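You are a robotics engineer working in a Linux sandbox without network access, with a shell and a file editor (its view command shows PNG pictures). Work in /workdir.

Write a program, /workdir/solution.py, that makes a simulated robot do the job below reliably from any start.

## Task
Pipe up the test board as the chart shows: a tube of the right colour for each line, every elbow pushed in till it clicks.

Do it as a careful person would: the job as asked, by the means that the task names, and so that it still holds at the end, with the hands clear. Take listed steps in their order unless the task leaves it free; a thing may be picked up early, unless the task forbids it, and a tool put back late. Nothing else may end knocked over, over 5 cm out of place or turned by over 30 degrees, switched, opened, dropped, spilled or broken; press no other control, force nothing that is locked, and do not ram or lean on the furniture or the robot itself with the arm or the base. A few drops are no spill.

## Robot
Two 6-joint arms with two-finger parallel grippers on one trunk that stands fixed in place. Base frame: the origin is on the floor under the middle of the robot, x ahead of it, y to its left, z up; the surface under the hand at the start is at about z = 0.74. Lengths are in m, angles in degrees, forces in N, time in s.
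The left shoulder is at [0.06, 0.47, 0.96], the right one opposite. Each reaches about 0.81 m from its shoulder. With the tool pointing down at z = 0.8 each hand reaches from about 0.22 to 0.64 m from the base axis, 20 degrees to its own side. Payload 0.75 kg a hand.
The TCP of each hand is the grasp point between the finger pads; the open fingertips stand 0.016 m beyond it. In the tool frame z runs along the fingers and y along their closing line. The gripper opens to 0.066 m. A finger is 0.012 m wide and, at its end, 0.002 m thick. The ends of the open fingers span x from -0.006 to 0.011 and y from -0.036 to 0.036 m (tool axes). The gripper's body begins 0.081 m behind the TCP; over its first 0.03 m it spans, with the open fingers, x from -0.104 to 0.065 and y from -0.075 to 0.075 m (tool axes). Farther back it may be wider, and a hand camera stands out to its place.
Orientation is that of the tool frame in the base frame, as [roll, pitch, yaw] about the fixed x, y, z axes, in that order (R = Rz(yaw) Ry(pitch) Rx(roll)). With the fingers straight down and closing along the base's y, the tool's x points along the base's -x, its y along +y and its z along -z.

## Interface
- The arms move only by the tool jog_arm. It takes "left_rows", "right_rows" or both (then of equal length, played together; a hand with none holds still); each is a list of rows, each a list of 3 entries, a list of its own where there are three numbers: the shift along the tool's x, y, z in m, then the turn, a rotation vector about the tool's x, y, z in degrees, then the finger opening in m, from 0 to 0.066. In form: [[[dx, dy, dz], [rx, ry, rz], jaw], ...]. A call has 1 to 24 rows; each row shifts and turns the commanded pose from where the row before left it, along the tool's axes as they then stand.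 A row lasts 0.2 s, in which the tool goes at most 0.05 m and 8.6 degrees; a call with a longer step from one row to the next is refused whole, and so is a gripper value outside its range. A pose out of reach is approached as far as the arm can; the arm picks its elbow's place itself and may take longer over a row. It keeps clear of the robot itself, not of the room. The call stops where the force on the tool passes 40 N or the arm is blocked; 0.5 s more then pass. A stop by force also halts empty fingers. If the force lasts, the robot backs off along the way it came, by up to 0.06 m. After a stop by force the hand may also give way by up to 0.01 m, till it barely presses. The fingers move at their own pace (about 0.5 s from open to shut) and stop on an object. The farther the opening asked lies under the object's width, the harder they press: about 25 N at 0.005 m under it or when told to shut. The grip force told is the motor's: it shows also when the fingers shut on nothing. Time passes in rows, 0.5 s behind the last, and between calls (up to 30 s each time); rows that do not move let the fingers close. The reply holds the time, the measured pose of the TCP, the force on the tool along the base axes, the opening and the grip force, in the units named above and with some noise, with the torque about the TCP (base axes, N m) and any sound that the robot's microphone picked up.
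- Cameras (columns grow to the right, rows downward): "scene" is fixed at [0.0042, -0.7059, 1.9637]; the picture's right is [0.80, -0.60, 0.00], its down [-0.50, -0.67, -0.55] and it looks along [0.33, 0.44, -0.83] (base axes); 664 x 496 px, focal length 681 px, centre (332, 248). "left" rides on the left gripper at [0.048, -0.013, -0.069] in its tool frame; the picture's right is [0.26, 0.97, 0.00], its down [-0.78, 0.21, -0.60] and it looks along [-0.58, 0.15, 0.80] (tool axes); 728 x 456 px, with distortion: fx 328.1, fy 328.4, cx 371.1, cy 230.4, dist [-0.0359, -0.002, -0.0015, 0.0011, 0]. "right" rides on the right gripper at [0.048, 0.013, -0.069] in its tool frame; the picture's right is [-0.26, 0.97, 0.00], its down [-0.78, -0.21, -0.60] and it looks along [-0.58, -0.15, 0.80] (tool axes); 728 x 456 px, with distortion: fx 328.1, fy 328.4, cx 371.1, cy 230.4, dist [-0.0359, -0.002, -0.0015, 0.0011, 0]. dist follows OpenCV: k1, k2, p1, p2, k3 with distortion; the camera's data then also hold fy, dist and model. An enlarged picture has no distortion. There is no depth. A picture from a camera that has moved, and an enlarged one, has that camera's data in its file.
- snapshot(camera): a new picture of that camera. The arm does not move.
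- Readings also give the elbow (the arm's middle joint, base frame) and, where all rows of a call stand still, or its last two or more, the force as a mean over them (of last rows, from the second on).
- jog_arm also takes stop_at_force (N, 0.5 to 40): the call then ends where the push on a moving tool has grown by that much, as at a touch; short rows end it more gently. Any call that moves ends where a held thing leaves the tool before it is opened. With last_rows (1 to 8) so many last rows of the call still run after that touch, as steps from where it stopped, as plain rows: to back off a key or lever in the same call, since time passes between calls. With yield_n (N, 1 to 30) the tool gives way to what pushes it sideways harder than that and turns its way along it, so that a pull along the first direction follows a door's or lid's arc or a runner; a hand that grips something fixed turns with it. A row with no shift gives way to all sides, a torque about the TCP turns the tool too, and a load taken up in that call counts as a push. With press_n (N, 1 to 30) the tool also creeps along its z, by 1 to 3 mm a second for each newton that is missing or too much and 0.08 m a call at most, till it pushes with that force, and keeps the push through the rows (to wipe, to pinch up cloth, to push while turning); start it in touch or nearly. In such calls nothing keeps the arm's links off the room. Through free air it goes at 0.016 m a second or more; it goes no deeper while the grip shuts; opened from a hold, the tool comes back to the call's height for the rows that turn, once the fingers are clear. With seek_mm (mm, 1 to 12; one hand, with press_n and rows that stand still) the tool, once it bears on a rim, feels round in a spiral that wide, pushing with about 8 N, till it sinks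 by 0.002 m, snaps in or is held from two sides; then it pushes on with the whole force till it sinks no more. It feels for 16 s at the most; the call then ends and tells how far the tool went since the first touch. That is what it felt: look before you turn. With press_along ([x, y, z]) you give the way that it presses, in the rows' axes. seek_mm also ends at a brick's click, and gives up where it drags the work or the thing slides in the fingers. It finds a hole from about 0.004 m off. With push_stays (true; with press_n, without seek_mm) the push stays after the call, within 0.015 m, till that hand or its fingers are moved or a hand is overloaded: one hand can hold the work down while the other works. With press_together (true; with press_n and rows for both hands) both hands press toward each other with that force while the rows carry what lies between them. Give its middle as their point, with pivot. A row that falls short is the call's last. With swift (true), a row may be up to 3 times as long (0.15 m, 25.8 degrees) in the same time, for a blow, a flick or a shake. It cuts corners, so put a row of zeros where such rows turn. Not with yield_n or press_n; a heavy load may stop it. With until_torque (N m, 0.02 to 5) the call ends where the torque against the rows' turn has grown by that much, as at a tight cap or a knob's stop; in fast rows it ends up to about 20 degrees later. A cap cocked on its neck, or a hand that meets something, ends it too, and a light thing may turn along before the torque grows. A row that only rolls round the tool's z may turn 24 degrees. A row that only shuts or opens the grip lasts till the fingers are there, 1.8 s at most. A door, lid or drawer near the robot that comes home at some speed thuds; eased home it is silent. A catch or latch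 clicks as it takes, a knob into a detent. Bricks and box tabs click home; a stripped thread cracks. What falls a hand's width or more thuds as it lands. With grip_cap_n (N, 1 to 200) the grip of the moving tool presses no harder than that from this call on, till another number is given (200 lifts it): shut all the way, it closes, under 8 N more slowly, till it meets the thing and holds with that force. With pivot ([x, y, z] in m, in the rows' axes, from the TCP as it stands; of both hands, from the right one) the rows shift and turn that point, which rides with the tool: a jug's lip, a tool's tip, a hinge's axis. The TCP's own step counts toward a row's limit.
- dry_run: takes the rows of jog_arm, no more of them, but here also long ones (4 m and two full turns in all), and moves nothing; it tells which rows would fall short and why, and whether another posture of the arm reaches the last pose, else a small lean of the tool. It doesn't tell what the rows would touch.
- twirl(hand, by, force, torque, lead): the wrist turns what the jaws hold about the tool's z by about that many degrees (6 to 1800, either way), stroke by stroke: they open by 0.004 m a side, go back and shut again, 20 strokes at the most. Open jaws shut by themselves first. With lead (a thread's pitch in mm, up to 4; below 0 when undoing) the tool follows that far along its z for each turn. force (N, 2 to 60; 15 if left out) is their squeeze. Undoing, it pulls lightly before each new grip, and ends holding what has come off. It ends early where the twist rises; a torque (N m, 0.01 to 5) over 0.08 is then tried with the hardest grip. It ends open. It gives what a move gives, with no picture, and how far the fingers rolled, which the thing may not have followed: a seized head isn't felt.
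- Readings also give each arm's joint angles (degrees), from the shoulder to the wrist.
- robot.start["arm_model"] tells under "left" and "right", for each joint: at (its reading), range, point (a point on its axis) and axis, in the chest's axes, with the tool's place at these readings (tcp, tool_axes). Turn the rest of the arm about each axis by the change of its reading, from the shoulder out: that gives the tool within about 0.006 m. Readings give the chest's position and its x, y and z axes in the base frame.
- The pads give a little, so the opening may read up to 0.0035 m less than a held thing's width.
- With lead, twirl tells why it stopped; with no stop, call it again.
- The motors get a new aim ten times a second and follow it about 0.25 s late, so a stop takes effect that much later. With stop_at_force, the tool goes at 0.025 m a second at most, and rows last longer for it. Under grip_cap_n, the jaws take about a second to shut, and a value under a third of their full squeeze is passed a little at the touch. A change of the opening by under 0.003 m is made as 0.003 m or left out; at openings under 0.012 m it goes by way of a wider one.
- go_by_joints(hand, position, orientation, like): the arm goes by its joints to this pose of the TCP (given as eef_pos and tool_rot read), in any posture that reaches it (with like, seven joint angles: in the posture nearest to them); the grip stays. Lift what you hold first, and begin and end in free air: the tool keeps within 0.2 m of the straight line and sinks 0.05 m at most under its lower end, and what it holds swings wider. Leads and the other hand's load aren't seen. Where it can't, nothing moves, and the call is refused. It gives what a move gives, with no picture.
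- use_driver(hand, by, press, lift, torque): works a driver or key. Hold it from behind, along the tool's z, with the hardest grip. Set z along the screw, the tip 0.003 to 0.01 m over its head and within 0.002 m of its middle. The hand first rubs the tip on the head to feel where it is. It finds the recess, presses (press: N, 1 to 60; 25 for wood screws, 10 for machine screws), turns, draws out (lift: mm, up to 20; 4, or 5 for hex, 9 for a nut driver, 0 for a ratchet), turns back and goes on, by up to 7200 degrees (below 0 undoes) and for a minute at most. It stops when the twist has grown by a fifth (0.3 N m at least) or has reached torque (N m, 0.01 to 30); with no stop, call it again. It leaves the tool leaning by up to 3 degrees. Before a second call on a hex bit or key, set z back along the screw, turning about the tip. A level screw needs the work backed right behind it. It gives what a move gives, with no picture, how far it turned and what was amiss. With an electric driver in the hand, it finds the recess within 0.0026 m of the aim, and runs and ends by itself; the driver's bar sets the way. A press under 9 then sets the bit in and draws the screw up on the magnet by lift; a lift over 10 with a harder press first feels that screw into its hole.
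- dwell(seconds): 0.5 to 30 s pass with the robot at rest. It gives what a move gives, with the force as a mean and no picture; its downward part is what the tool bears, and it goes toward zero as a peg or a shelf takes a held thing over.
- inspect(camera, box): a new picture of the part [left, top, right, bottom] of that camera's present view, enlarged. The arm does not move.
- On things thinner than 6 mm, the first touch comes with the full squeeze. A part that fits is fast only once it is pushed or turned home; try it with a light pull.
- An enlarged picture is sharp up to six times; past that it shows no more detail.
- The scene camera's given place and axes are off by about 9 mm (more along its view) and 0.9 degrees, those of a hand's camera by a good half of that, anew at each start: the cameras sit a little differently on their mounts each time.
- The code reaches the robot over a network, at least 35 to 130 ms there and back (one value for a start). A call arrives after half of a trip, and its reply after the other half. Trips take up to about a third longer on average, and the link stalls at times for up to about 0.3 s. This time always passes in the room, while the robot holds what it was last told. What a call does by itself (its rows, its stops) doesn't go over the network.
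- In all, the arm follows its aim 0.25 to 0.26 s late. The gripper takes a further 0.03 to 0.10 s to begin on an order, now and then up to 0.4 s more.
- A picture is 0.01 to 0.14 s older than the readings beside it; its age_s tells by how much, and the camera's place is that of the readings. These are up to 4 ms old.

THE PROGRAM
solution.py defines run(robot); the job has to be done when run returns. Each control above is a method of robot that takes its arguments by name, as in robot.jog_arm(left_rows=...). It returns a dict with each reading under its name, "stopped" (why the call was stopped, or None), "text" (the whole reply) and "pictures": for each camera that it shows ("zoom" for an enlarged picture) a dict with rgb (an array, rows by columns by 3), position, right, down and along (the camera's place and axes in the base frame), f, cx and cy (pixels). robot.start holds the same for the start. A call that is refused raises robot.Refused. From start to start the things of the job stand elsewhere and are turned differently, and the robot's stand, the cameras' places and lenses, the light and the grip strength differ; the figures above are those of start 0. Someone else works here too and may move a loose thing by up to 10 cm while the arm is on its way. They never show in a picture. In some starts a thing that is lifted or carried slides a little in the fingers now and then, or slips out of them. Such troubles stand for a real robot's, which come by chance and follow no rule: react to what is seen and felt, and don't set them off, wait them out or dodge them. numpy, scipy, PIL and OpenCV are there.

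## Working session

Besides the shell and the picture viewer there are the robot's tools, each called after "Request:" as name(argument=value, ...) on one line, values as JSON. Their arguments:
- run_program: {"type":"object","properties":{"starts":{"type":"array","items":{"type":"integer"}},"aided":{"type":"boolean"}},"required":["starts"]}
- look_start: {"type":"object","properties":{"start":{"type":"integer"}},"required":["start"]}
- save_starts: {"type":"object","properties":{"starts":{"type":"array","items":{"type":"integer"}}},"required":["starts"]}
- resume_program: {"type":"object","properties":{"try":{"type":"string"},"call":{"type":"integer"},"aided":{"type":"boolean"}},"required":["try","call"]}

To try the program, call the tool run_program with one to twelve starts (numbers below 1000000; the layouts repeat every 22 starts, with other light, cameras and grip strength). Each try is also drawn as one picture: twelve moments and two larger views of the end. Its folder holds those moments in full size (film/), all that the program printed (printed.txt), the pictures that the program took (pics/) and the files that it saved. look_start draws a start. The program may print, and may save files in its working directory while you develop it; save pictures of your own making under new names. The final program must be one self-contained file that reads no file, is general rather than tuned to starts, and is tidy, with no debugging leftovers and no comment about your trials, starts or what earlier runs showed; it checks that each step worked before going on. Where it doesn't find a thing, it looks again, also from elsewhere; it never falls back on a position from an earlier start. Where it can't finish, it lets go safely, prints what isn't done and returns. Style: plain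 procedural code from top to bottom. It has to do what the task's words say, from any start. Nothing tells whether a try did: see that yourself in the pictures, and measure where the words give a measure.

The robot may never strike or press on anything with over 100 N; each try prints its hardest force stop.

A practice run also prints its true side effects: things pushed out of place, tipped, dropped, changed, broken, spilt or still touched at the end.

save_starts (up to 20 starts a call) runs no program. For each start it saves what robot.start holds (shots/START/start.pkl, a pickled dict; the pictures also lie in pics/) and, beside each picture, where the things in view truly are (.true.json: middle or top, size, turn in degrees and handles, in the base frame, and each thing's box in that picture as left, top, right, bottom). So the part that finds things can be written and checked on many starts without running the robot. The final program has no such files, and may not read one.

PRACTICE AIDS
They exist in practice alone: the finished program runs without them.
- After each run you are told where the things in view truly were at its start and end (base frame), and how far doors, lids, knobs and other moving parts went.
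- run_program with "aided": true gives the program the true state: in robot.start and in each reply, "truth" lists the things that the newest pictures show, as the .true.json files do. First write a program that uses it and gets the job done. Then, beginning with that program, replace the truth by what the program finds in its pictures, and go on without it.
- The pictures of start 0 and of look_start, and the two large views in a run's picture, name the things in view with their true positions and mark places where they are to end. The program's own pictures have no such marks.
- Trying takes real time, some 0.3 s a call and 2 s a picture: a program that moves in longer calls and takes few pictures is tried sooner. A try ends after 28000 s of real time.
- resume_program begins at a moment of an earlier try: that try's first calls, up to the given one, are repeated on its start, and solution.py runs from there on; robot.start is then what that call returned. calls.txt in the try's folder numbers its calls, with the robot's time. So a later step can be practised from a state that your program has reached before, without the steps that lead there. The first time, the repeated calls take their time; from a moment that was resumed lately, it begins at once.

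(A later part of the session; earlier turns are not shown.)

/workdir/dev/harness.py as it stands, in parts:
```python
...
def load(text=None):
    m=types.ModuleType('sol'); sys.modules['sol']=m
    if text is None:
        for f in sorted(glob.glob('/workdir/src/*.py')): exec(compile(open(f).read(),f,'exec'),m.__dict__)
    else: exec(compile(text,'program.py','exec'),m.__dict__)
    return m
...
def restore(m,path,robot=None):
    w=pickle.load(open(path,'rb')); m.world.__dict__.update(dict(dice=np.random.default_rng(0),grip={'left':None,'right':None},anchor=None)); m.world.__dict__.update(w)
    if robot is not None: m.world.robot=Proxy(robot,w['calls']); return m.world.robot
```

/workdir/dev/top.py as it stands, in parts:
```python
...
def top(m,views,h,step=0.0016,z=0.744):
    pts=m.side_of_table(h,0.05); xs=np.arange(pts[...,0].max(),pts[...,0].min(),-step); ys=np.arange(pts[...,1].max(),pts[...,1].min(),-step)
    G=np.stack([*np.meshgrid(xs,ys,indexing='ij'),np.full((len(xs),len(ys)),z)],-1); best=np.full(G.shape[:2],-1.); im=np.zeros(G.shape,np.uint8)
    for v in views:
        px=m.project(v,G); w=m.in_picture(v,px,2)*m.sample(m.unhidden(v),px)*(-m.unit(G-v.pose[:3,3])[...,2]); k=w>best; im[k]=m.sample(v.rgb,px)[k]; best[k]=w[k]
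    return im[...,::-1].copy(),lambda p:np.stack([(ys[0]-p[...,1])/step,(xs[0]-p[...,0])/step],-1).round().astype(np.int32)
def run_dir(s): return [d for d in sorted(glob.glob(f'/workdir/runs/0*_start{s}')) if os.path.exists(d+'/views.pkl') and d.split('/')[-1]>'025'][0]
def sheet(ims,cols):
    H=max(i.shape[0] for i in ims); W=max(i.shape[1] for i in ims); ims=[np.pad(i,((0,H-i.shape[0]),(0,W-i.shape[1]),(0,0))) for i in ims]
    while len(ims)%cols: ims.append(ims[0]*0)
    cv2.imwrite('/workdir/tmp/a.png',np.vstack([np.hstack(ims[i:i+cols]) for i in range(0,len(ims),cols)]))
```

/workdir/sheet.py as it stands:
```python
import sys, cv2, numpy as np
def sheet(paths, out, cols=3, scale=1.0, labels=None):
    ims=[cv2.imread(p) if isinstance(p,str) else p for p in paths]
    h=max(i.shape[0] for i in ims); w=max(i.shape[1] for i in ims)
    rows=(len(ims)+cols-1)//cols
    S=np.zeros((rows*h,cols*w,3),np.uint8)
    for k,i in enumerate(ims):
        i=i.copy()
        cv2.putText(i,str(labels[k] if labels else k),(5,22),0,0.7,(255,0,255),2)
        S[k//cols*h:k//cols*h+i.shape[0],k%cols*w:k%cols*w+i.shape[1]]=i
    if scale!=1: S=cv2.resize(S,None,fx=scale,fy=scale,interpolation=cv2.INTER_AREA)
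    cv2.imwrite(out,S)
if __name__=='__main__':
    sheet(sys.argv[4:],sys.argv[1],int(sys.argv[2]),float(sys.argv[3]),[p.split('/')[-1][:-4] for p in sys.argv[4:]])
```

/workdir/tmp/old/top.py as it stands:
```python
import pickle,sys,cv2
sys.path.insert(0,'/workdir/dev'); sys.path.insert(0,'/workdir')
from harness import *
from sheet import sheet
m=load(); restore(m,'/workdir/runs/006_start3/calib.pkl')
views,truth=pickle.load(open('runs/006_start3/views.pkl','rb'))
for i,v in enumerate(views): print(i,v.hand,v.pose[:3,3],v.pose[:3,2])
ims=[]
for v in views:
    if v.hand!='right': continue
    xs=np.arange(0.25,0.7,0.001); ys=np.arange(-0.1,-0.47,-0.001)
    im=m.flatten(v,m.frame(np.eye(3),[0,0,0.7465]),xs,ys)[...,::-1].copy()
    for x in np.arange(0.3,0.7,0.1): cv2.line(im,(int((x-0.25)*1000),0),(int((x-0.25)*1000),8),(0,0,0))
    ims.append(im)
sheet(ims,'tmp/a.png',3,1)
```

```bash
cd /workdir && cat src/d_board.py src/e_elbow.py src/f_table.py
```

```text
# ---------------------------------------------------------------- the board, and calibration on it

# The ports' mouths in the board's frame: x to the right, y away from the robot.
PORTS = {name: np.array([x, y, 0]) / 1000 for name, (x, y) in {
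    "1": (-109, 48), "2": (-109, -10), "3": (-109, -68), "G": (-49, 70), "C": (105, 74),
    "X": (-49, 0), "A": (-16, 0), "B": (17, 0), "P": (50, 0), "UP": (105, -6),
    "IN": (-49, -78), "OUT": (-13, -78), "AUX": (25, -78), "DOWN": (105, -66)}.items()}
PORT_POINTS = np.array(list(PORTS.values()))


def find_rings(view, plane, half_x, half_y, step=0.0007):
    """Middles of the brass rings on a plane: concentric edges inside a yellow rim."""
    xs, ys = np.arange(-half_x, half_x, step), np.arange(-half_y, half_y, step)
    image = cv2.GaussianBlur(flatten(view, plane, xs, ys).astype(np.float32), (0, 0), 0.6)
    dx, dy = cv2.Sobel(image, -1, 1, 0) / 8, cv2.Sobel(image, -1, 0, 1) / 8
    ones = np.ones(3, np.float32)
    xx, yy, xy = (dx * dx) @ ones, (dy * dy) @ ones, (dx * dy) @ ones
    power = xx + yy + 0.5 * cv2.GaussianBlur(xx + yy, (0, 0), 0.002 / step) + 6
    reach = int(0.009 / step)
    y, x = np.mgrid[-reach:reach + 1, -reach:reach + 1] * step * 1000
    radius, bearing = np.hypot(x, y), np.arctan2(y, x)
    weight = ((radius > 2.3) & (radius < 7.5)) / np.maximum(radius, 1)
    weight /= weight.sum()
    score = (cv2.filter2D((xx - yy) / power, -1, weight * np.cos(2 * bearing))
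             + cv2.filter2D(2 * xy / power, -1, weight * np.sin(2 * bearing)))
    yellow = image @ np.float32([0.5, 0.5, -1]) / (image @ ones / 3 + 30)
    rim, core = (radius > 6.8) & (radius < 8.3), radius < 5.8
    brass = cv2.filter2D(yellow, -1, rim / rim.sum() - core / core.sum())
    peak = (score == cv2.dilate(score, np.ones((reach, reach)))) & (score > 0.28) & (brass > 0.04)
    i, j = np.nonzero(peak[1:-1, 1:-1])
    i, j = i + 1, j + 1
    across = (score[i, j + 1] - score[i, j - 1]) / (4 * score[i, j] - 2 * score[i, j + 1] - 2 * score[i, j - 1] + 1e-9)
    along = (score[i + 1, j] - score[i - 1, j]) / (4 * score[i, j] - 2 * score[i + 1, j] - 2 * score[i - 1, j] + 1e-9)
    return np.column_stack([xs[j] + across * step, ys[i] + along * step, np.zeros(len(i))])


def match_ports(rings, max_shift, max_turn):
    """The best way to lay the ports over the rings: port numbers and ring numbers."""
    best, pairs = 0, ([], [])
    for angle in np.arange(-max_turn, max_turn + 1, 2) * DEG:
        for scale in (0.92, 0.96, 1, 1.04, 1.08):
            ports = scale * PORT_POINTS @ turn(2, angle).T
            shifts = (rings[:, None] - ports).reshape(-1, 3)
            shifts = shifts[length(shifts) < max_shift]
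            if len(shifts):
                gaps = length((ports + shifts[:, None])[:, :, None] - rings)
                score = np.maximum(0, 1 - (gaps.min(axis=2) / 0.007) ** 2).sum(axis=1)
                if score.max() > best:
                    best, gaps = score.max(), gaps[score.argmax()]
                    found = np.nonzero(gaps.min(axis=1) < 0.007)[0]
                    pairs = found, gaps[found].argmin(axis=1)
    return pairs


def sight_ports(view, max_shift, max_turn):
    """Which ports a view shows and at which pixels; None if too few can be told."""
    rings = find_rings(view, world.board, 0.125 + max_shift, 0.1 + max_shift)
    ports, found = match_ports(rings, max_shift, max_turn)
    if len(ports) < 6:
        return None
    lens = Record(focal=view.focal, centre=view.centre, dist=view.dist)
    return Record(hand=view.hand, read=view.read, lens=lens, ports=ports,
                  pixels=project(view, place(world.board, rings[found])))


def fit_calibration(sightings):
    """Fit the board's pose, the joints' zero errors and the cameras' seats to all sightings."""
    arm_spread = [1 * DEG, 0.6 * DEG, 0.8 * DEG, 2.5 * DEG, 2 * DEG, 2.5 * DEG] + [0.4 * DEG] * 3 + [0.005] * 3
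    spread_of = np.array([0.3, 0.1, 0.1, 0.0007] + 2 * arm_spread)

    def unpack(x):
        board = frame(turn(2, x[..., 0] - np.pi / 2), x[..., 1:4] + [0.46, -0.03, TABLE_Z + PORT_HEIGHT])
        return board, {hand: (x[..., at:at + 6], nominal_mount(hand) @ nudge(x[..., at + 6:at + 12]))
                       for hand, at in zip(HANDS, (4, 16))}

    def errors(x):
        board, arms = unpack(x)
        return np.concatenate([
            project(seen.lens, place(board, PORT_POINTS[seen.ports]),
                    forward(seen.hand, seen.read + arms[seen.hand][0]) @ arms[seen.hand][1]) - seen.pixels
            for seen in sightings], axis=1)

    x = world.calibration
    for slack in (30, 10, 3, 1.5, 1, 1, 1):
        error = errors(x + np.vstack([np.zeros(28), 1e-6 * np.eye(28)]))
        weight = np.repeat(1 / (1 + (length(error[0]) / slack) ** 2), 2) / 0.5 ** 2
        slope = (error[1:] - error[0]).reshape(28, -1) / 1e-6
        x = x - np.linalg.solve((slope * weight) @ slope.T + np.diag(spread_of ** -2),
                                (slope * weight) @ error[0].ravel() + x / spread_of ** 2)
    world.calibration = x
    world.board, arms = unpack(x)
    for hand in HANDS:
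        world.offset[hand], world.mount[hand] = arms[hand]
    return np.median(length(errors(x[None])))


def aim_camera(hand, point, distance, tilt, heading, roll, pixel_up=0.3):
    """Tool pose(s) from which the hand's camera sees `point` ahead of the fingertips."""
    pose = tool_pose(np.zeros(3), tilt, heading, roll)
    camera = pose @ world.mount[hand]
    sight = unit(camera[..., :3, 2] - pixel_up * camera[..., :3, 1])
    return shifted(pose, point - np.asarray(distance)[..., None] * sight - camera[..., :3, 3])


def outward(hand, point):
    """The heading from a hand's shoulder to a point."""
    return np.arctan2(*(point - world.shoulder[hand])[1::-1])


def calibration_postures(hand, count):
    """Postures that look at the board and differ as much as they can in the wrist."""
    draw = np.random.default_rng(0).uniform
    middle = world.board[:3, 3]
    poses = aim_camera(hand, middle, draw(0.24, 0.36, 1500), draw(0, 55, 1500) * DEG,
                       outward(hand, middle) + draw(-100, 100, 1500) * DEG, draw(-np.pi, np.pi, 1500))
    q, margin = solve_joints(hand, poses)
    sight = unit(middle - (poses @ world.mount[hand])[:, :3, 3])
    q = q[(margin > 10 * DEG) & (sight[:, 2] < -0.72) & (poses[:, 2, 3] > 0.93) & (poses[:, 0, 3] < middle[0] + 0.03)]
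    chosen = [q[np.argmin(length(q[:, 3:] - [0, 70 * DEG, 0]))]]
    while len(chosen) < count:
        gaps = length((q[:, None] - chosen) * [2, 2, 2, 1.3, 1.3, 0.6]).min(axis=1)
        chosen.append(q[gaps.argmax()])
    return sorted(chosen, key=lambda angles: angles[5])


def calibrate():
    """Find the board and learn from its ports how far the arms' readings are off."""
    sightings = []
    for hand in HANDS:
        park(OTHER[hand])
        for dx, dy in ((0, 0), (0, 0.07), (0, -0.07), (-0.06, 0), (0.06, 0)):
            middle = world.board[:3, 3] + [dx, dy, 0]
            travel(hand, aim_camera(hand, middle, 0.33, 42 * DEG, outward(hand, middle), SIDE[hand] * 150 * DEG))
            seen = sight_ports(snapshot(hand), 0.14, 26)
            if seen and len(seen.ports) >= 8:
                break
        else:
            raise Setback("the board was not found")
        sightings.append(seen)
        fit_calibration(sightings)
        postures = calibration_postures(hand, 9)
        for number, q in enumerate(postures if joints(hand)[5] < 0 else postures[::-1]):
            travel(hand, forward(hand, q))
            seen = sight_ports(snapshot(hand), 0.04 if number < 4 else 0.02, 8)
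            if seen:
                sightings.append(seen)
                error = fit_calibration(sightings)
        if sum(seen.hand == hand for seen in sightings) < 6 or error > 1:
            raise Setback("the arms could not be calibrated on the board")



# ---------------------------------------------------------------- seeing elbows

# For each colour: middle and half width of its hues, and its least saturation.
COLOURS = {"red": (2, 14, 0.42), "yellow": (51, 12, 0.5), "green": (130, 30, 0.35), "blue": (217, 14, 0.33)}
# An elbow's frame has z along the stem and x along the arm. Its parts: axis, from, to, radius.
PLASTIC = [(2, -0.0057, 0.0166, 0.0065), (2, -0.007, 0.017, 0.0053), (0, 0, 0.0165, 0.0055)]
STEEL = [(2, 0.017, 0.0292, 0.003), (2, 0.029, 0.030, 0.0024), (0, 0.0165, 0.019, 0.0048)]
COLOURED = [(2, -0.0063, 0.0165, 0.0062), (0, 0, 0.0163, 0.0053), (0, 0.019, 0.026, 0.002)]
STEM_TIP = np.array([0, 0, 0.030])
BULK = np.array([0.0032, 0, 0.004])  # the middle of its plastic


def hue_map(view):
    return cv2.cvtColor(cv2.GaussianBlur(view.rgb, (0, 0), 0.7).astype(np.float32) / 255, cv2.COLOR_RGB2HSV)


def has_colour(view, colour):
    hue, saturation, value = np.moveaxis(hue_map(view), 2, 0)
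    middle, width, least = COLOURS[colour]
    return (np.abs((hue - middle + 180) % 360 - 180) < width) & (saturation > least) & (value > 0.2)


def depth_in(mask):
    """For each pixel, how far it lies inside a mask; negative outside."""
    mask = cv2.morphologyEx(mask.astype(np.uint8), cv2.MORPH_CLOSE, np.ones((3, 3)))
    return cv2.distanceTransform(mask, cv2.DIST_L2, 5) - cv2.distanceTransform(1 - mask, cv2.DIST_L2, 5)


def sample(image, pixels):
    spots = np.float32(pixels).reshape(-1, 2)
    rows = -(-len(spots) // 1000)
    spots = np.resize(spots, (rows, 1000, 2))
    values = cv2.remap(image, spots, None, cv2.INTER_LINEAR, borderMode=cv2.BORDER_REPLICATE)
    return values.reshape(rows * 1000, -1)[:pixels.size // 2].reshape(pixels.shape[:-1] + image.shape[2:])


def pixel_size(view, points):
    return place(inverse(view.pose), points)[..., 2] / view.focal[0]


def ray_gaps(view, elbows, directions, parts):
    """By how much each ray of a view misses the parts of the elbow(s); negative if it hits."""
    eye = np.float32(place(inverse(elbows), view.pose[:3, 3]))[..., None]
    ray = np.float32(np.swapaxes(elbows[..., :3, :3], -1, -2)) @ np.float32(directions.T)
    gaps = []
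    for axis, low, high, radius in parts:
        (o, p, q), (a, b, c) = ([v[..., (axis + k) % 3, :] for k in range(3)] for v in (eye, ray))
        across = np.sqrt(b * b + c * c) + 1e-6
        side = np.abs(p * c - q * b) / across
        end = (np.abs(o - a * (p * b + q * c) / across ** 2 - (low + high) / 2) - (high - low) / 2) * across
        squash = np.abs(a) + 0.02
        cap = np.maximum(end, 0) / squash
        rim = np.sqrt(cap * cap + side * side) + 1e-9
        gaps.append(np.maximum((rim - radius) * rim / np.sqrt((cap / squash) ** 2 + side * side + 1e-18),
                               np.minimum(end - squash * radius, 0) - np.maximum(rim - radius, 0)))
    return np.min(gaps, axis=0)


def improve(poses, errors, slack, stiffness):
    """One robust Gauss-Newton step for each pose; `errors` gives the errors of a stack of poses."""
    probes = np.vstack([np.zeros(6), np.diag([0.01] * 3 + [0.0001] * 3)])
    error = errors(poses[:, None] @ nudge(probes))
    slope = (error[:, 1:] - error[:, :1]) / probes[1:].sum(axis=1)[:, None]
    weighted = slope / (1 + (error[:, :1] / slack) ** 2)
    step = np.linalg.solve(weighted @ np.swapaxes(slope, 1, 2) + np.diag(stiffness),
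                           -weighted @ error[:, 0, :, None])[..., 0]
    return poses @ nudge(step), np.log1p((error[:, 0] / slack) ** 2).mean(axis=1)


def match_elbow(views, colour, guesses, dark=0.3):
    """Of many guesses at an elbow's pose, the one that grows into the best match with the pictures."""
    middle = place(guesses, BULK).mean(axis=0)
    disc = np.mgrid[-0.024:0.024:0.0018, -0.024:0.024:0.0018].reshape(2, -1).T
    disc = disc[length(disc) < 0.024]
    patches = []
    for view in views:
        scale = pixel_size(view, middle)
        pixels = project(view, middle) + disc / scale
        pixels = pixels[in_picture(view, pixels)]
        lit = sample(hue_map(view)[..., 2], pixels) > 0.25
        patches.append((view, rays(view, pixels), -scale * sample(depth_in(has_colour(view, colour)), pixels),
                        np.where(lit, 1, dark)))

    for blur, keep in zip([0.003] * 4 + [0.002] * 2 + [0.0012] * 3, (96, 48, 24, 16, 12, 8, 6, 4, 1)):
        def errors(poses):
            return np.concatenate([
                weight * (np.tanh(ray_gaps(view, poses, directions, COLOURED) / blur) - np.tanh(gaps / blur))
                for view, directions, gaps, weight in patches], axis=-1)
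        guesses, cost = improve(guesses, errors, 1.0, [8] * 3 + [1e5] * 3)
        guesses = guesses[np.argsort(cost)[:keep]]
    return guesses[0], cost.min()


def skin(parts):
    """Points all over the parts' round faces."""
    angle = np.arange(0, 360, 10) * DEG
    return np.concatenate([np.roll(np.column_stack([np.full(36, at), radius * np.cos(angle), radius * np.sin(angle)]), axis, axis=1)
                           for axis, low, high, radius in parts for at in np.linspace(low, high, int((high - low) / 0.001) + 1)])


def find_edges(view, elbow, colour, reach):
    """Rays through the picture's edges near the outline of an elbow, and the share of it that shows."""
    points = np.vstack([skin(PLASTIC), skin(STEEL)])
    pixels = project(view, place(elbow, points))
    gap, right, down = (ray_gaps(view, elbow, rays(view, pixels + step), PLASTIC + STEEL) for step in ((0, 0), (1, 0), (0, 1)))
    outer = (gap > -0.00004) & in_picture(view, pixels, 2)
    plastic = (np.arange(len(points)) < len(skin(PLASTIC)))[outer]
    normals = unit(np.column_stack([right - gap, down - gap])[outer]) / pixel_size(view, elbow[:3, 3])
    offsets = np.linspace(-reach, reach, 25)

    def profile(image, shift):
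        return sample(image, pixels[outer][:, None] + (offsets + shift)[:, None] * normals[:, None])

    image, mask = cv2.GaussianBlur(view.rgb.astype(np.float32), (0, 0), 0.8), np.float32(has_colour(view, colour))
    contrast = length(profile(image, 0.0002) - profile(image, -0.0002))
    inside = np.maximum(profile(mask, -0.001), profile(mask, -0.002))
    contrast *= np.where(plastic[:, None], inside, 1 - inside) * (1 - profile(mask, 0.0005))
    best = (contrast * np.exp(-0.5 * (offsets / reach) ** 2)).argmax(axis=1)
    found = (contrast.max(axis=1) > 12) & (best > 0) & (best < 24)
    return rays(view, (pixels[outer] + offsets[best, None] * normals)[found]), found.mean() if len(found) else 0


def sharpen_elbow(views, colour, elbow, stiffness=(1e-5,) * 3 + (0.05,) * 3):
    """An elbow's pose fitted to the edges in the pictures, and the share of its outline that fits."""
    for reach in (0.002, 0.0015, 0.001, 0.0007):
        edges = [find_edges(view, elbow, colour, reach) for view in views]

        def errors(poses):
            return np.concatenate([ray_gaps(view, poses, directions, PLASTIC + STEEL)
                                   for view, (directions, _) in zip(views, edges)], axis=-1)
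        for _ in range(3):
            elbow = improve(elbow[None], errors, reach / 4, stiffness)[0][0]
    return elbow, np.mean([share for _, share in edges]) * np.mean(np.abs(errors(elbow)) < 0.0004)


def any_way_round(middle):
    """Guesses at the pose of an elbow of which only the place is known."""
    rot = Rotation.random(200, random_state=0).as_matrix()
    return frame(rot, middle - rot @ BULK)


# ---------------------------------------------------------------- finding the tubes on the table

def side_of_table(hand, step):
    """Points all over the part of the table that a hand picks from."""
    return lattice(np.array([0.48, -0.02 - 0.28 * SIDE[hand], TABLE_Z]), (0.27, 0.25, 0), step)[:, :, 0]


def unhidden(view):
    """The pixels of a hand's picture that its own open fingers leave free."""
    mask = np.ones(view.rgb.shape[:2], np.uint8)
    balls = hand_balls(view.hand, JAW_OPEN)[:FINGER_BALLS]
    middles = place(view.pose @ inverse(world.mount[view.hand]), balls[:, :3])
    for pixel, radius in zip(project(view, middles), (balls[:, 3] + 0.003) / pixel_size(view, middles)):
        cv2.circle(mask, pixel.astype(int).tolist(), int(radius), 0, -1)
    return mask


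def look_over(hand, points, count, distance=0.34):
    """Pictures that between them show each of the points from several directions."""
    draw, lens = world.dice.uniform, world.lens[hand]
    aims = points[world.dice.integers(len(points), size=2000)]
    poses = aim_camera(hand, aims, distance * draw(0.9, 1.15, 2000), draw(0, 55, 2000) * DEG,
                       outward(hand, points.mean(axis=0)) + draw(-90, 90, 2000) * DEG, draw(-np.pi, np.pi, 2000), 0.4)
    q, margin = solve_joints(hand, poses)
    q = q[(margin > 8 * DEG) & (poses[:, 2, 3] > 0.92)][:500]
    q = q[gaps_at({hand: q}) > 0.03]
    cameras = camera_at(hand, q)
    pixels, sights = project(lens, points, cameras), points - cameras[:, None, :3, 3]
    worth = (in_picture(lens, pixels, 8) * sample(unhidden(lens), pixels)
             * np.clip(2 + 5 * (-unit(sights)[..., 2] - 0.9), 0, 1) * np.clip(3.5 - 2 * length(sights) / distance, 0, 1))
    seen, novelty, chosen = np.zeros(len(points)), np.ones(worth.shape), []
    for _ in range(count):
        n = np.argmax((worth * novelty) @ 0.55 ** seen)
        seen += worth[n] * novelty[n]
        novelty = np.minimum(novelty, 1 - worth[n] * np.maximum(0, 1 - angle_between(sights, sights[n]) / (25 * DEG)))
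        chosen.append(q[n])
    views = []
    set_jaw(hand, JAW_OPEN)
    while chosen:
        if go({hand: chosen.pop(int(np.argmin(length(np.array(chosen) - joints(hand)))))}):
            views.append(snapshot(hand))
    return views


def evidence(views, maps, points, prior=0.7):
    """The mean, over the views that show each point, of what their maps hold there."""
    total, count = 0, 0
    for view, image in zip(views, maps):
        pixels = project(view, points)
        values = sample(image, pixels) * in_picture(view, pixels)[..., None]
        total, count = total + values[..., 1:], count + values[..., :1]
    return total / (count + prior), count[..., 0]


def stack_maps(view, layers):
    """Maps for `evidence`: where the picture counts, and the layers there."""
    return np.float32(np.dstack([np.ones(view.rgb.shape[:2])] + layers) * unhidden(view)[..., None])


def colour_maps(views, colour):
    """For each view, how much each pixel looks like the middle of a tube, and of an elbow."""
    maps = []
    for view in views:
        pixels = np.dstack(np.meshgrid(*[np.linspace(0, size - 1, 16) for size in view.rgb.shape[1::-1]]))
        sights = rays(view, pixels)
        scale = (view.pose[2, 3] - TABLE_Z) / np.maximum(-sights[:, 2], 0.3) * (sights @ view.pose[:3, 2]) / view.focal[0]
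        depth = depth_in(has_colour(view, colour)) * cv2.resize(scale.reshape(16, 16), view.rgb.shape[1::-1])
        maps.append(stack_maps(view, [np.clip((depth + 0.003) / 0.005, 0, 1), np.clip((depth - 0.002) / 0.003, 0, 1) * (depth < 0.011)]))
    return maps


def find_elbows(views, maps, ground):
    """Middles of the coloured lumps that the views show over the points `ground`."""
    near = np.any([(evidence(views, maps, ground + [0, 0, z])[0][..., 1] > 0.15) for z in (0.008, 0.02, 0.032)], axis=0)
    points = (ground[near][:, None] + lattice(0.02 * UP, (0.001, 0.001, 0.016), 0.002).reshape(-1, 3)).reshape(-1, 3)
    score = evidence(views, maps, points)[0][:, 1] if len(points) else np.zeros(1)
    elbows = []
    while score.max() > 0.35:
        gaps = length(points - points[score.argmax()])
        elbows.append(np.average(points, axis=0, weights=(gaps < 0.008) * np.maximum(score - 0.7 * score.max(), 0)))
        score = score * (length((points - elbows[-1]) * [1, 1, 0.6]) > 0.015)
    return np.array(elbows).reshape(-1, 3)


STEP = 0.005


def trace(views, maps, start, ends):
    """For each of `ends`, the best line of the tube's colour to it from `start`, with its score."""
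    heads = unit(lattice(0, (2, 2, 2), 1).reshape(-1, 3) + 0.01)
    lines, scores = np.tile(start, (len(heads), 1, 1)), np.zeros(len(heads))
    bends = np.array([[0, 0]] + [[bend * np.cos(a), bend * np.sin(a)] for bend, count in ((0.15, 6), (0.35, 8), (0.6, 8))
                                 for a in np.arange(count) * 2 * np.pi / count])
    best = [(-np.inf, None)] * len(ends)
    for _ in range(66):
        aside = unit(np.cross(heads, UP + 0.001))
        onward = unit(heads[:, None] + bends @ np.stack([aside, np.cross(aside, heads)], axis=1))
        points = lines[:, -1:] + STEP * onward
        again = (length(points[:, :, None] - lines[:, None, :-3]) < 0.004).any(axis=2)
        total = (scores[:, None] + evidence(views, maps, points)[0][..., 0] - 0.5 - 0.5 * length(bends) ** 2 - 0.7 * again
                 - 300 * np.maximum(0, TABLE_Z - points[..., 2])).ravel()
        order = np.argsort(-total)[:1200]
        cells = np.hstack([points.reshape(-1, 3)[order] / 0.003, onward.reshape(-1, 3)[order] * 1.5]).round()
        order = order[np.sort(np.unique(cells, axis=0, return_index=True)[1])[:90]]
        lines = np.concatenate([lines[order // len(bends)], points.reshape(-1, 1, 3)[order]], axis=1)
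        heads, scores = onward.reshape(-1, 3)[order], total[order]
        for n, end in enumerate(ends):
            arrived = scores - 1000 * np.maximum(0, length(lines[:, -1] - end) - 0.003)
            if arrived.max() > best[n][0]:
                best[n] = arrived.max(), lines[arrived.argmax()]
    return best


def find_tubes(views, ground):
    """The loose tubes that the views show: colour, and middle line from elbow to elbow."""
    tubes = []
    for colour in COLOURS:
        maps = colour_maps(views, colour)
        elbows = find_elbows(views, maps, ground)
        found = [(score, a, b, line) for a in range(len(elbows))
                 for b, (score, line) in enumerate(trace(views, maps, elbows[a], elbows)) if a != b and score > 3]
        used = set()
        for score, a, b, line in sorted(found, key=lambda entry: -entry[0]):
            if not used & {a, b}:
                used |= {a, b}
                tubes.append(Record(colour=colour, line=line, score=score))
        tubes += [Record(colour=colour, line=elbow[None], score=0) for n, elbow in enumerate(elbows) if n not in used]
    return tubes
```

```bash
cd /workdir && cat src/g_take.py src/y_note.py src/z_main.py solution.py dev/harness.py dev/top.py dev/tr.py dev/py dev/last.sh dev/notes.sh dev/draw.py
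```

```text
# ---------------------------------------------------------------- taking an elbow in the air

WIDTH = {"body": 0.013, "stem": 0.006, "tube": 0.004}


def pause(seconds):
    take_readings(world.robot.dwell(seconds=seconds))


def body_grasps(leans):
    """Tool poses, in an elbow's frame, that hold its body and leave the stem on the camera's side."""
    rot = turn(1, leans) @ turn(2, np.where(leans > 0, np.pi, 0))
    return frame(rot, -0.007 * rot[..., 2])


def stem_grasps():
    """Tool poses, in an elbow's frame, that hold its stem, and how much less good each one is."""
    slants, bearings, rolls = (v.ravel() * DEG for v in np.meshgrid([20, 40, 60, 80], np.arange(0, 360, 30), [180, 0]))
    rot = turn(2, bearings) @ turn(1, np.pi + slants) @ turn(2, rolls)
    return (frame(rot, [0, 0, 0.0268] - (0.013 - 0.003 * np.sin(slants))[:, None] * rot[..., 2]),
            np.abs(slants - 40 * DEG) + 0.6 * (rolls == 0))


def backed_off(pose, distance):
    return shifted(pose, -distance * pose[..., :3, 2])


def look_at(hand, point, distance, earlier=(), tilts=(20, 105)):
    """Bring a hand's camera to see a point, from a direction that the earlier views did not have."""
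    draw = world.dice.uniform
    poses = aim_camera(hand, point, distance * draw(0.9, 1.1, 1500), draw(*tilts, 1500) * DEG,
                       outward(hand, point) + draw(-100, 100, 1500) * DEG, draw(-np.pi, np.pi, 1500))
    q, margin = solve_joints(hand, poses)
    eyes = (poses @ world.mount[hand])[:, :3, 3]
    cost = length((q - joints(hand)) * [2, 2, 2, 1, 1, 0.5]) + 100 * (margin < 8 * DEG) + 20 * np.maximum(0, unit(point - eyes)[:, 2] + 0.05)
    for view in earlier:
        cost += 8 * np.maximum(0, 45 * DEG - angle_between(point - eyes, point - view.pose[:3, 3]))
    other = arm_balls(OTHER[hand], joints(OTHER[hand]))
    for n in np.argsort(cost)[:150]:
        sight = np.linspace(eyes[n], point + 0.03 * unit(eyes[n] - point), 20), np.linspace(0.005, 0.012, 20)
        if (cost[n] < 100 and gaps_at({hand: q[n]}) > 0.025 and load_slack({hand: q[n]}) > 0.01
                and ball_gaps(sight, other) > 0 and go({hand: q[n]})):
            return snapshot(hand)
    raise Setback(f"the {hand} camera finds no place to look from")


def thickness(views, colour, points):
    """For each view, how deep the points lie within what has that colour."""
    depths = []
    for view in views:
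        pixels = project(view, points)
        depth = sample(depth_in(has_colour(view, colour)), pixels) * pixel_size(view, points)
        depths.append(np.where(in_picture(view, pixels), depth, -0.01))
    return np.array(depths)


def lattice(middle, half, step):
    return middle + np.stack(np.meshgrid(*[np.arange(-h, h + step / 2, step) for h in half], indexing="ij"), axis=-1)


def find_bulk(views, colour, points):
    """The middle of the elbow that the views show among the points, if they do show one."""
    depths = thickness(views, colour, points)
    score = np.sort(np.minimum(depths, 0.016 - depths), axis=0)[max(0, len(views) - 3)]
    if score.max() < 0.0035:
        return None
    return points[(score > 0.003) & (length(points - points[score.argmax()]) < 0.018)].mean(axis=0)


def wait_till_still(hand, colour, point):
    """A close picture of a hanging elbow once it has stopped swinging."""
    for _ in range(8):
        views = [close_up(hand, point, 0.05)]
        for _ in range(2):
            time.sleep(0.15)
            views.append(close_up(hand, point, 0.05))
        if views[0] is None:
            break
        scale = pixel_size(views[0], point)
        depths = [depth_in(has_colour(view, colour)) * scale for view in views]
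        swing = max(np.abs(depth - depths[0])[depths[0] > 0.003].max(initial=0) for depth in depths[1:])
        note("swing", swing)
        if swing < 0.0012:
            return views[-1]
        pause(np.clip(swing * 2000, 3, 15))
    raise Setback("the elbow does not come to rest")


def find_hanging(hand, colour, middle, half):
    """The pose of an elbow that hangs somewhere about `middle`, and points of the tube near it."""
    points = lattice(middle, half, 0.003).reshape(-1, 3)
    views, details, spot = [], [], None
    for _ in range(6):
        views.append(look_at(hand, middle if spot is None else spot, 0.27 if spot is None else 0.18, views[-3:]))
        if len(views) == 1:
            wait_till_still(hand, colour, middle)
            views = [snapshot(hand)]
        spot = find_bulk(views[-4:], colour, points) if len(views) > 1 else None
        details.append(spot is not None and close_up(hand, spot, 0.04) or views[-1])
        if spot is not None and len(views) > 2:
            elbow, cost = match_elbow(details[-3:], colour, any_way_round(spot))
            elbow, share = sharpen_elbow(details[-3:], colour, elbow)
            note("hanging", cost, share, elbow[:3, 3], "stem", elbow[:3, 2], "arm", elbow[:3, 0], views=details[-3:], elbow=elbow)
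            if share > 0.55:
                around = lattice(spot + [0, 0, 0.02], (0.06, 0.06, 0.07), 0.0025).reshape(-1, 3)
                around = around[ray_free(elbow, around)]
                return elbow, around[thickness(views[-3:], colour, around).min(axis=0) > 0]
    raise Setback("the hanging elbow was not found")


def ray_free(elbow, points):
    return length(points - place(elbow, BULK)) > 0.022


def posture_cost(hand, poses):
    """Joint angles for tool poses and how awkward they are; infinite where out of reach."""
    q, margin = solve_joints(hand, poses)
    return q, np.where(margin > 3 * DEG, np.exp(-np.abs(margin) / (8 * DEG)), np.inf)


def arrange(taker, shown, elbows, show_costs, grasps, grasp_costs, jaw):
    """Choose among poses of the holding hand, each with the elbow's pose, and among grasps for the other."""
    holder = OTHER[taker]
    held, held_cost = posture_cost(holder, shown)
    held_cost = show_costs + np.where(show_costs < 0, 0, held_cost + 0.15 * length(held - joints(holder)))
    usable = np.nonzero(np.isfinite(held_cost))[0]
    poses = elbows[usable, None] @ grasps
    (at, at_cost), (before, before_cost) = posture_cost(taker, poses), posture_cost(taker, backed_off(poses, 0.05))
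    cost = grasp_costs + at_cost + before_cost + 0.5 * np.maximum(0, poses[..., 2, 2]) + held_cost[usable, None]
    order = np.argsort(cost, axis=None)[:min(np.isfinite(cost).sum(), 3000)]
    for first in range(0, len(order), 100):
        m, g = np.unravel_index(order[first:first + 100], cost.shape)
        near, far = ({holder: held[usable[m]], taker: q[m, g]} for q in (at, before))
        bodies = [(middles[:, FINGER_BALLS:], radii[FINGER_BALLS:]) for middles, radii in (arm_balls(hand, near[hand]) for hand in HANDS)]
        free = ((gaps_at(near, {taker: jaw}) > 0.0025) & (gaps_at(far, {taker: jaw}) > 0.012) & (ball_gaps(*bodies) > 0.012)
                & (np.minimum(*[room_gaps(balls) for balls in bodies]) > 0.04) & (load_slack(far) > 0))
        if free.any():
            n = free.argmax()
            note("arranged", usable[m[n]], g[n], cost[m[n], g[n]], "taker z", poses[m[n], g[n], :3, 2], "holder z", shown[usable[m[n]], :3, 2])
            return usable[m[n]], grasps[g[n]]
    raise Setback("no way to take the elbow was found")


FINGER_BALLS = int((hand_balls("left", 0)[:, 2] > -0.07).sum())


def meeting_points(count):
    """Places over the board where both hands can work on an elbow."""
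    if world.anchor is None:
        return world.dice.uniform([0.33, -0.08, 0.98], [0.46, 0.08, 1.1], (count, 3))
    return world.anchor + world.dice.uniform([-0.12, -0.1, 0.1], [0.03, 0.1, 0.17], (count, 3))


def tube_costs(hand, grasps, jaw, tube):
    """How much the tube, given as points in the elbow's frame, is in the way of each grasp."""
    if not len(tube):
        return np.zeros(len(grasps))
    tube = tube[::len(tube) // 150 + 1]
    balls = hand_balls(hand, jaw)
    gaps = np.min([ball_gaps((place(backed_off(grasps, back), balls[:, :3]), balls[:, 3]), (tube, np.zeros(len(tube))))
                   for back in (0, 0.015, 0.03, 0.05)], axis=0)
    return 500 * np.maximum(0, 0.004 - gaps)


def refit(views, colour, expected):
    """The pose of an elbow that is about as expected, and the share of its outline that fits."""
    stray = world.dice.normal(0, [0.25] * 3 + [0.002] * 3, (40, 6))
    elbow, cost = match_elbow(views, colour, expected @ nudge(stray), dark=0)
    elbow, share = sharpen_elbow(views, colour, elbow)
    note("refit", cost, share, "shift", (inverse(expected) @ elbow)[:3, 3] * 1000, "turn", rotvec(expected[:3, :3].T @ elbow[:3, :3]) / DEG, views=views, elbow=elbow)
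    return elbow, share


def held_elbow(hand):
    return tool(hand) @ world.grip[hand].elbow


def see_held(holder, cameras):
    """Measure anew how the elbow sits in a hand."""
    views = [close_up(hand, place(held_elbow(holder), [0, 0, 0.012]), 0.03) for hand in cameras]
    elbow, share = refit([view for view in views if view], world.colour, held_elbow(holder))
    world.grip[holder].elbow = inverse(tool(holder)) @ elbow
    return share


def close_on(taker, aim, grasp, kind):
    """Go in from where the hand waits, and close on the elbow whose pose `aim` gives."""
    glide(taker, backed_off(aim() @ grasp, 0.012), stride=0.015)
    settle(taker, backed_off(aim() @ grasp, 0.012), 0.002, 2)
    glide(taker, aim() @ grasp, stride=0.008)
    note("settled", settle(taker, aim() @ grasp, 0.0013, 3))
    expected = inverse(tool(taker)) @ aim()
    set_jaw(taker, 0)
    note("opening", opening(taker))
    if not -0.0035 < opening(taker) - WIDTH[kind] < 0.0012:
        let_go(taker)
        raise Setback("the fingers missed the elbow")
    expected[1, 3] = 0
    world.grip[taker] = Record(kind=kind, elbow=expected)


def let_go(hand, back=0.05):
    """Open a hand and draw it back along its fingers."""
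    set_jaw(hand, min(opening(hand) + 0.018, JAW_OPEN))
    world.grip[hand] = None
    for distance in (back, 0.6 * back, 0.3 * back):
        path = straight(hand, backed_off(tool(hand), distance))
        if path is not None:
            return follow({hand: path}, stride=0.02)


def take_hanging(taker, kind, grasps, costs):
    """Take the elbow that hangs from the other hand."""
    holder, jaw = OTHER[taker], WIDTH[kind] + 0.022
    middle, half = tool(holder)[:3, 3] - [0, 0, 0.19], (0.08, 0.08, 0.07)
    for _ in range(5):
        elbow, tube = find_hanging(taker, world.colour, middle, half)
        now = tool(holder)
        world.hanging = np.linspace(0, elbow[:3, 3] - now[:3, 3], 9)[1:]
        in_way = tube_costs(taker, grasps, jaw, place(inverse(elbow), tube))
        swivel, lean = turn(2, world.dice.uniform(-np.pi, np.pi, 1200)), world.dice.normal(0, [0.4, 0.4, 0], (1200, 3))
        spots = meeting_points(1200)
        swivel[0], lean[0], spots[0] = np.eye(3), 0, elbow[:3, 3]
        shown = frame(swivel @ Rotation.from_rotvec(lean).as_matrix() @ now[:3, :3], spots - swivel @ world.hanging[-1])
        elbows = frame(swivel @ elbow[:3, :3], spots)
        choice, grasp = arrange(taker, shown, elbows, np.append(-1.5, length(lean[1:])), grasps, costs + in_way, jaw)
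        if choice == 0:
            set_jaw(taker, jaw)
            travel(taker, backed_off(elbow @ grasp, 0.05))
            return close_on(taker, lambda: shifted(elbow, tool(holder)[:3, 3] - now[:3, 3]), grasp, kind)
        park(taker)
        travel(holder, shown[choice], stride=0.02)
        middle, half = place(elbows[choice], BULK), (0.06,) * 3
    raise Setback("the elbow does not hang as needed")


def take_over(taker, kind, grasps, costs):
    """Take the elbow out of the other hand."""
    holder, jaw = OTHER[taker], WIDTH[kind] + 0.016
    set_jaw(taker, jaw)
    look_at(taker, held_elbow(holder)[:3, 3], 0.17, [Record(pose=camera_at(holder, joints(holder)))])
    see_held(holder, HANDS)
    elbows = frame(Rotation.random(4000, random_state=world.dice).as_matrix(), meeting_points(4000))
    shown = elbows @ inverse(world.grip[holder].elbow)
    choice, grasp = arrange(taker, shown, elbows, 1 + elbows[:, 2, 0], grasps, costs, jaw)
    waiting = backed_off(elbows[choice] @ grasp, 0.05)
    if not go({holder: solve_joints(holder, shown[choice])[0], taker: solve_joints(taker, waiting)[0]}, stride=0.03):
        park(taker)
        travel(holder, shown[choice], stride=0.03)
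        travel(taker, waiting)
    see_held(holder, HANDS)
    close_on(taker, lambda: held_elbow(holder), grasp, kind)
    let_go(holder)


def note(*words, views=None, elbow=None, image=None):
    import draw, pickle
    robot = world.robot
    if not hasattr(robot, "say"):
        return print(*words)
    robot.say(*[np.round(w, 4) if isinstance(w, (float, np.floating, np.ndarray)) else w for w in words])
    if views:
        cv2.imwrite(f"n{robot.n:04d}_{words[0]}.jpg", np.hstack([draw.overlay(v, elbow) for v in views]))
    if image is not None:
        cv2.imwrite(f"n{robot.n:04d}_{words[0]}.jpg", image)

def park(hand):
    travel(hand, tool_pose([0.33, -0.42 * SIDE[hand], 1.02], 10 * DEG, 0, 0))


def begin(robot):
    start = robot.start
    world.robot = robot
    world.shoulder = {hand: np.round(start["chest position"], 3) + start["arm_model"][hand]["point"][1] for hand in HANDS}
    world.offset = {hand: np.zeros(6) for hand in HANDS}
    world.mount = {hand: nominal_mount(hand) for hand in HANDS}
    world.calibration = np.zeros(28)
    world.board = frame(turn(2, -np.pi / 2), [0.46, -0.03, TABLE_Z + PORT_HEIGHT])
    world.read = {}
    world.dice = np.random.default_rng(0)
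    world.grip = {hand: None for hand in HANDS}
    world.anchor = None
    take_readings(start)
    world.command = dict(world.read)
    world.jaw = {hand: JAW_OPEN for hand in HANDS}
    world.camera_bias = {hand: start["pictures"][hand]["position"] - (tool(hand) @ world.mount[hand])[:3, 3]
                         for hand in HANDS}
    world.lens = {hand: make_view(hand, start["pictures"][hand]) for hand in HANDS}


def run(robot):
    begin(robot)
    calibrate()
import sys; sys.path.insert(0,'/workdir/dev')
from harness import *
def run(robot):
    m=load(); P=Proxy(robot); globals().update({k:v for k,v in m.__dict__.items() if k!='run' and not k.startswith('__')})
    begin(P); calibrate(); P.say('board',world.board[:3,3],world.calibration[0]/DEG)
    save(m,'calib.pkl'); views={}
    for h in ('right','left'):
        park(OTHER[h]); views[h]=look_over(h,side_of_table(h,0.05).reshape(-1,3),10)
    pickle.dump((views,robot.start['truth']),open('views.pkl','wb'))
    park('left'); save(m,'end.pkl')
"""Dev helpers: load the parts into one module, log calls, keep checkpoints."""
import glob, pickle, sys, time, types, traceback, os, copy
import numpy as np
np.set_printoptions(precision=4,suppress=True,linewidth=200)
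def source(): return ''.join(open(f).read() for f in sorted(glob.glob('/workdir/src/*.py')))
def load(text=None):
    m=types.ModuleType('sol'); sys.modules['sol']=m
    if text is None:
        for f in sorted(glob.glob('/workdir/src/*.py')): exec(compile(open(f).read(),f,'exec'),m.__dict__)
    else: exec(compile(text,'program.py','exec'),m.__dict__)
    return m
class Proxy:
    def __init__(s,robot,base=0):
        s.robot=robot; s.start=robot.start; s.Refused=robot.Refused; s.n=base; s.f=open('log.txt','w',buffering=1); s.last=None; s.t=0; s.trace=(); s.rec=open('rec.pkl','wb')
    def say(s,*a): print(f'[{s.n} {s.t:.0f}s]',*a,file=s.f)
    def __getattr__(s,name):
        def call(**kw):
            r=getattr(s.robot,name)(**kw); s.n+=1; s.last=r; s.t=r.get('t',s.t)
            extra={k:v for k,v in r.items() if k not in('text','pictures','truth','t','taken') and v is not None and not k.startswith(('left_','right_','chest')) and 'allow a turn' not in k and 'times; it has' not in k}
            if extra: s.say('   reply:',extra)
            if name=='jog_arm':
                m=sys.modules['sol']; pickle.dump(dict(n=s.n,kw=kw,r={k:v for k,v in r.items() if k not in('pictures','truth','text')},cmd=dict(m.world.command)),s.rec); s.rec.flush()
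            if s.trace and name not in('snapshot','inspect'):
                m=sys.modules['sol']
                for h in s.trace: s.say('  ',name,h,'pos',np.array(r[h+'_eef_pos']),'cmd',m.forward(h,m.world.command[h])[:3,3],'F',r[h+'_ft_force'],'M',r[h+'_moment'],'op',r[h+'_opening'],r[h+'_grasp_force'])
            return r
        return call
def save(m,name):
    w={k:v for k,v in m.world.__dict__.items() if k!='robot'}; w['calls']=m.world.robot.n
    pickle.dump(w,open(name,'wb'))
def restore(m,path,robot=None):
    w=pickle.load(open(path,'rb')); m.world.__dict__.update(dict(dice=np.random.default_rng(0),grip={'left':None,'right':None},anchor=None)); m.world.__dict__.update(w)
    if robot is not None: m.world.robot=Proxy(robot,w['calls']); return m.world.robot
from harness import *
import cv2
def top(m,views,h,step=0.0016,z=0.744):
    pts=m.side_of_table(h,0.05); xs=np.arange(pts[...,0].max(),pts[...,0].min(),-step); ys=np.arange(pts[...,1].max(),pts[...,1].min(),-step)
    G=np.stack([*np.meshgrid(xs,ys,indexing='ij'),np.full((len(xs),len(ys)),z)],-1); best=np.full(G.shape[:2],-1.); im=np.zeros(G.shape,np.uint8)
    for v in views:
        px=m.project(v,G); w=m.in_picture(v,px,2)*m.sample(m.unhidden(v),px)*(-m.unit(G-v.pose[:3,3])[...,2]); k=w>best; im[k]=m.sample(v.rgb,px)[k]; best[k]=w[k]
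    return im[...,::-1].copy(),lambda p:np.stack([(ys[0]-p[...,1])/step,(xs[0]-p[...,0])/step],-1).round().astype(np.int32)
def run_dir(s): return [d for d in sorted(glob.glob(f'/workdir/runs/0*_start{s}')) if os.path.exists(d+'/views.pkl') and d.split('/')[-1]>'025'][0]
def sheet(ims,cols):
    H=max(i.shape[0] for i in ims); W=max(i.shape[1] for i in ims); ims=[np.pad(i,((0,H-i.shape[0]),(0,W-i.shape[1]),(0,0))) for i in ims]
    while len(ims)%cols: ims.append(ims[0]*0)
    cv2.imwrite('/workdir/tmp/a.png',np.vstack([np.hstack(ims[i:i+cols]) for i in range(0,len(ims),cols)]))
from top import *
m=load(); ims=[]; COL=dict(red=(0,0,120),blue=(120,0,0),green=(0,90,0),yellow=(0,110,110))
for s in map(int,sys.argv[1:]):
    d=run_dir(s); restore(m,d+'/end.pkl'); views,_=pickle.load(open(d+'/views.pkl','rb'))
    for h in m.HANDS:
        t=time.time(); g=m.side_of_table(h,0.004).reshape(-1,3); g=g[m.box_distance(m.place(m.inverse(m.world.board),g),(-0.125,-0.095,-1),(0.125,0.095,0))>0]
        tubes=m.find_tubes(views[h],g); print(s,h[0],'%.1fs'%(time.time()-t),' '.join(f'{t.colour[0]}{len(t.line)}/{t.score:.0f}/{(t.line[[0,-1],2].max()-0.74)*1000:.0f}' for t in tubes))
        im,f=top(m,views[h],h); cv2.putText(im,str(s),(5,20),0,0.7,(255,0,255),2); ims.append(im)
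        for t in tubes:
            cv2.polylines(im,[f(t.line)],False,(255,255,255),1)
            for p in f(t.line[[0,-1]]): cv2.circle(im,p.tolist(),8,COL[t.colour],1)
sheet(ims,4)
#!/bin/bash
rm -f /workdir/tmp/a.png; ulimit -v 2500000; OMP_NUM_THREADS=1 OPENBLAS_NUM_THREADS=1 PYTHONPATH=/workdir/dev:/workdir:$PYTHONPATH timeout ${T:-300} python3 -u "$@" 2>&1
#!/bin/bash
# last.sh N cols scale : sheet of the last N pictures of the newest try
d=${4:-$(ls -d /workdir/runs/* | tail -1)}; cd $d/pics; python3 /workdir/sheet.py /workdir/tmp/a.png $2 $3 $(ls *.png | sort -n | tail -$1)
#!/bin/bash
# notes.sh cols scale [pattern] [dir]: sheet of the note pictures of the newest try
d=${4:-$(ls -d /workdir/runs/* | tail -1)}; cd $d; rm -f /workdir/tmp/a.png; python3 /workdir/sheet.py /workdir/tmp/a.png $1 $2 $(ls n*${3}*.jpg)
import cv2,numpy as np,sys
def overlay(v,E,size=300,rad=0.03):
    m=sys.modules['sol']
    c=m.project(v,m.place(E,[0.004,0,0.009])); s=rad/m.pixel_size(v,E[:3,3]); 
    g=np.linspace(-s,s,size); px=np.stack(np.meshgrid(g,g),-1)+c
    im=cv2.remap(v.rgb,np.float32(px),None,cv2.INTER_LINEAR)[...,::-1].copy(); d=m.rays(v,px.reshape(-1,2))
    for ps,col in((m.PLASTIC,(255,0,255)),(m.STEEL,(255,255,0))):
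        k=(m.ray_gaps(v,E,d,ps)<0).reshape(size,size).astype(np.uint8); cv2.drawContours(im,cv2.findContours(k,cv2.RETR_LIST,cv2.CHAIN_APPROX_NONE)[0],-1,col,1)
    return im
```

View /workdir/start0/pics/000_scene.png

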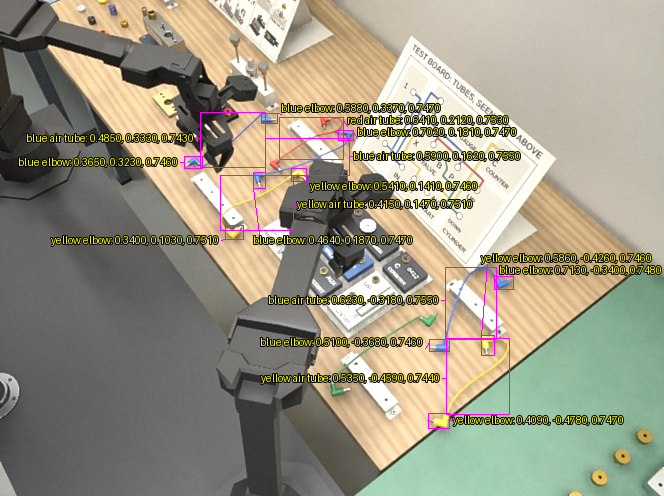

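```bash
cd /workdir && cat > tmp/t.py <<'EOF'
from top import *
m=load(); ims=[]
for s in (0,1,3,5):
    d=run_dir(s); restore(m,d+'/end.pkl'); views,_=pickle.load(open(d+'/views.pkl','rb'))
    for h in m.HANDS:
        im,f=top(m,views[h],h,0.0014); cv2.putText(im,str(s),(5,20),0,0.7,(255,0,255),2); ims.append(im)
sheet(ims,4)
EOF
dev/py tmp/t.py
```

```text
(no output)
```

View /workdir/tmp/a.png

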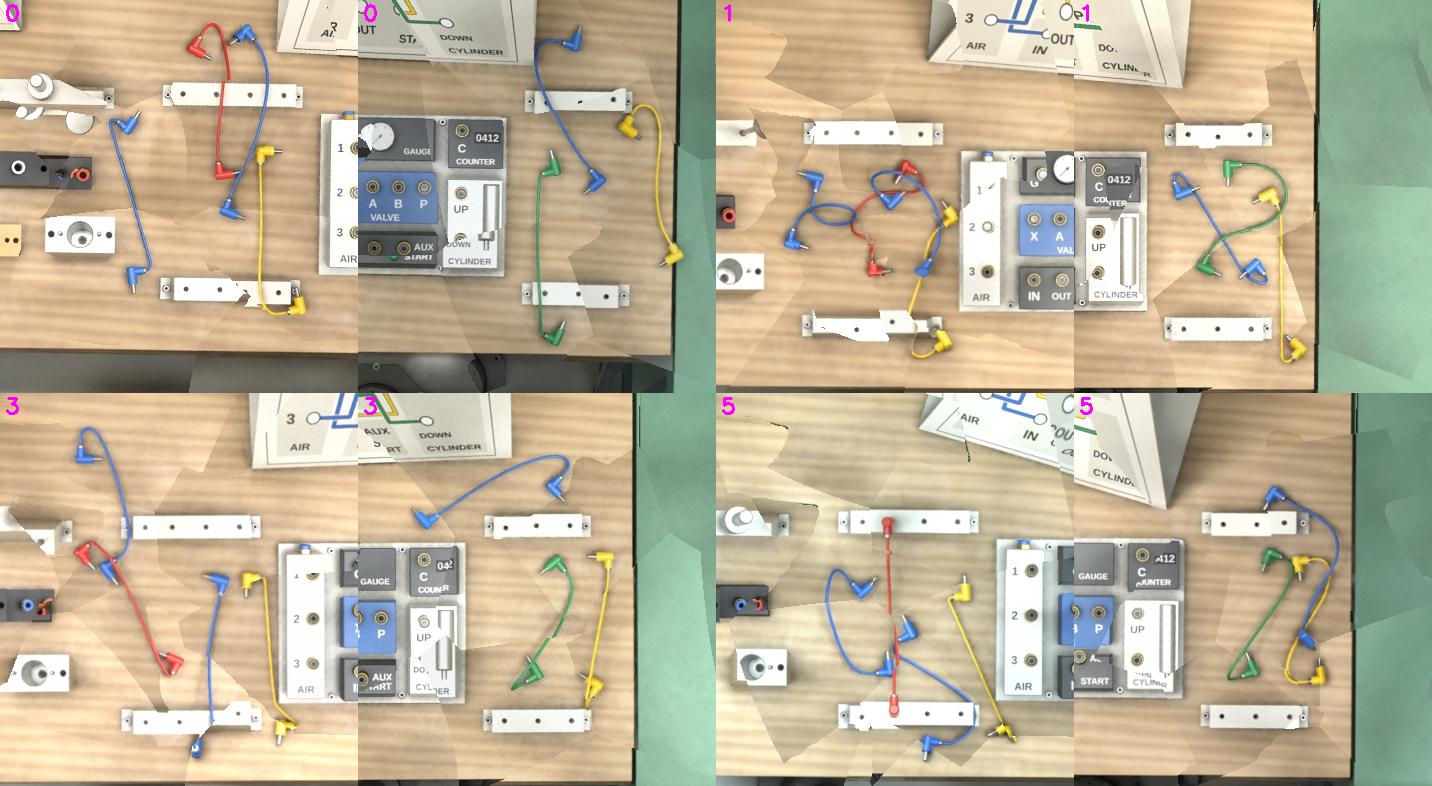

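```bash
cd /workdir && cat > tmp/t.py <<'EOF'
from top import *
m=load(); ims=[]
for s,h,k in ((0,'left',2),(1,'left',3),(2,'right',4),(4,'left',5),(6,'right',1),(8,'left',7)):
    d=run_dir(s); restore(m,d+'/end.pkl'); views,_=pickle.load(open(d+'/views.pkl','rb'))
    ims.append(views[h][k].rgb[...,::-1])
sheet(ims,2)
EOF
dev/py tmp/t.py
```

```text
(no output)
```

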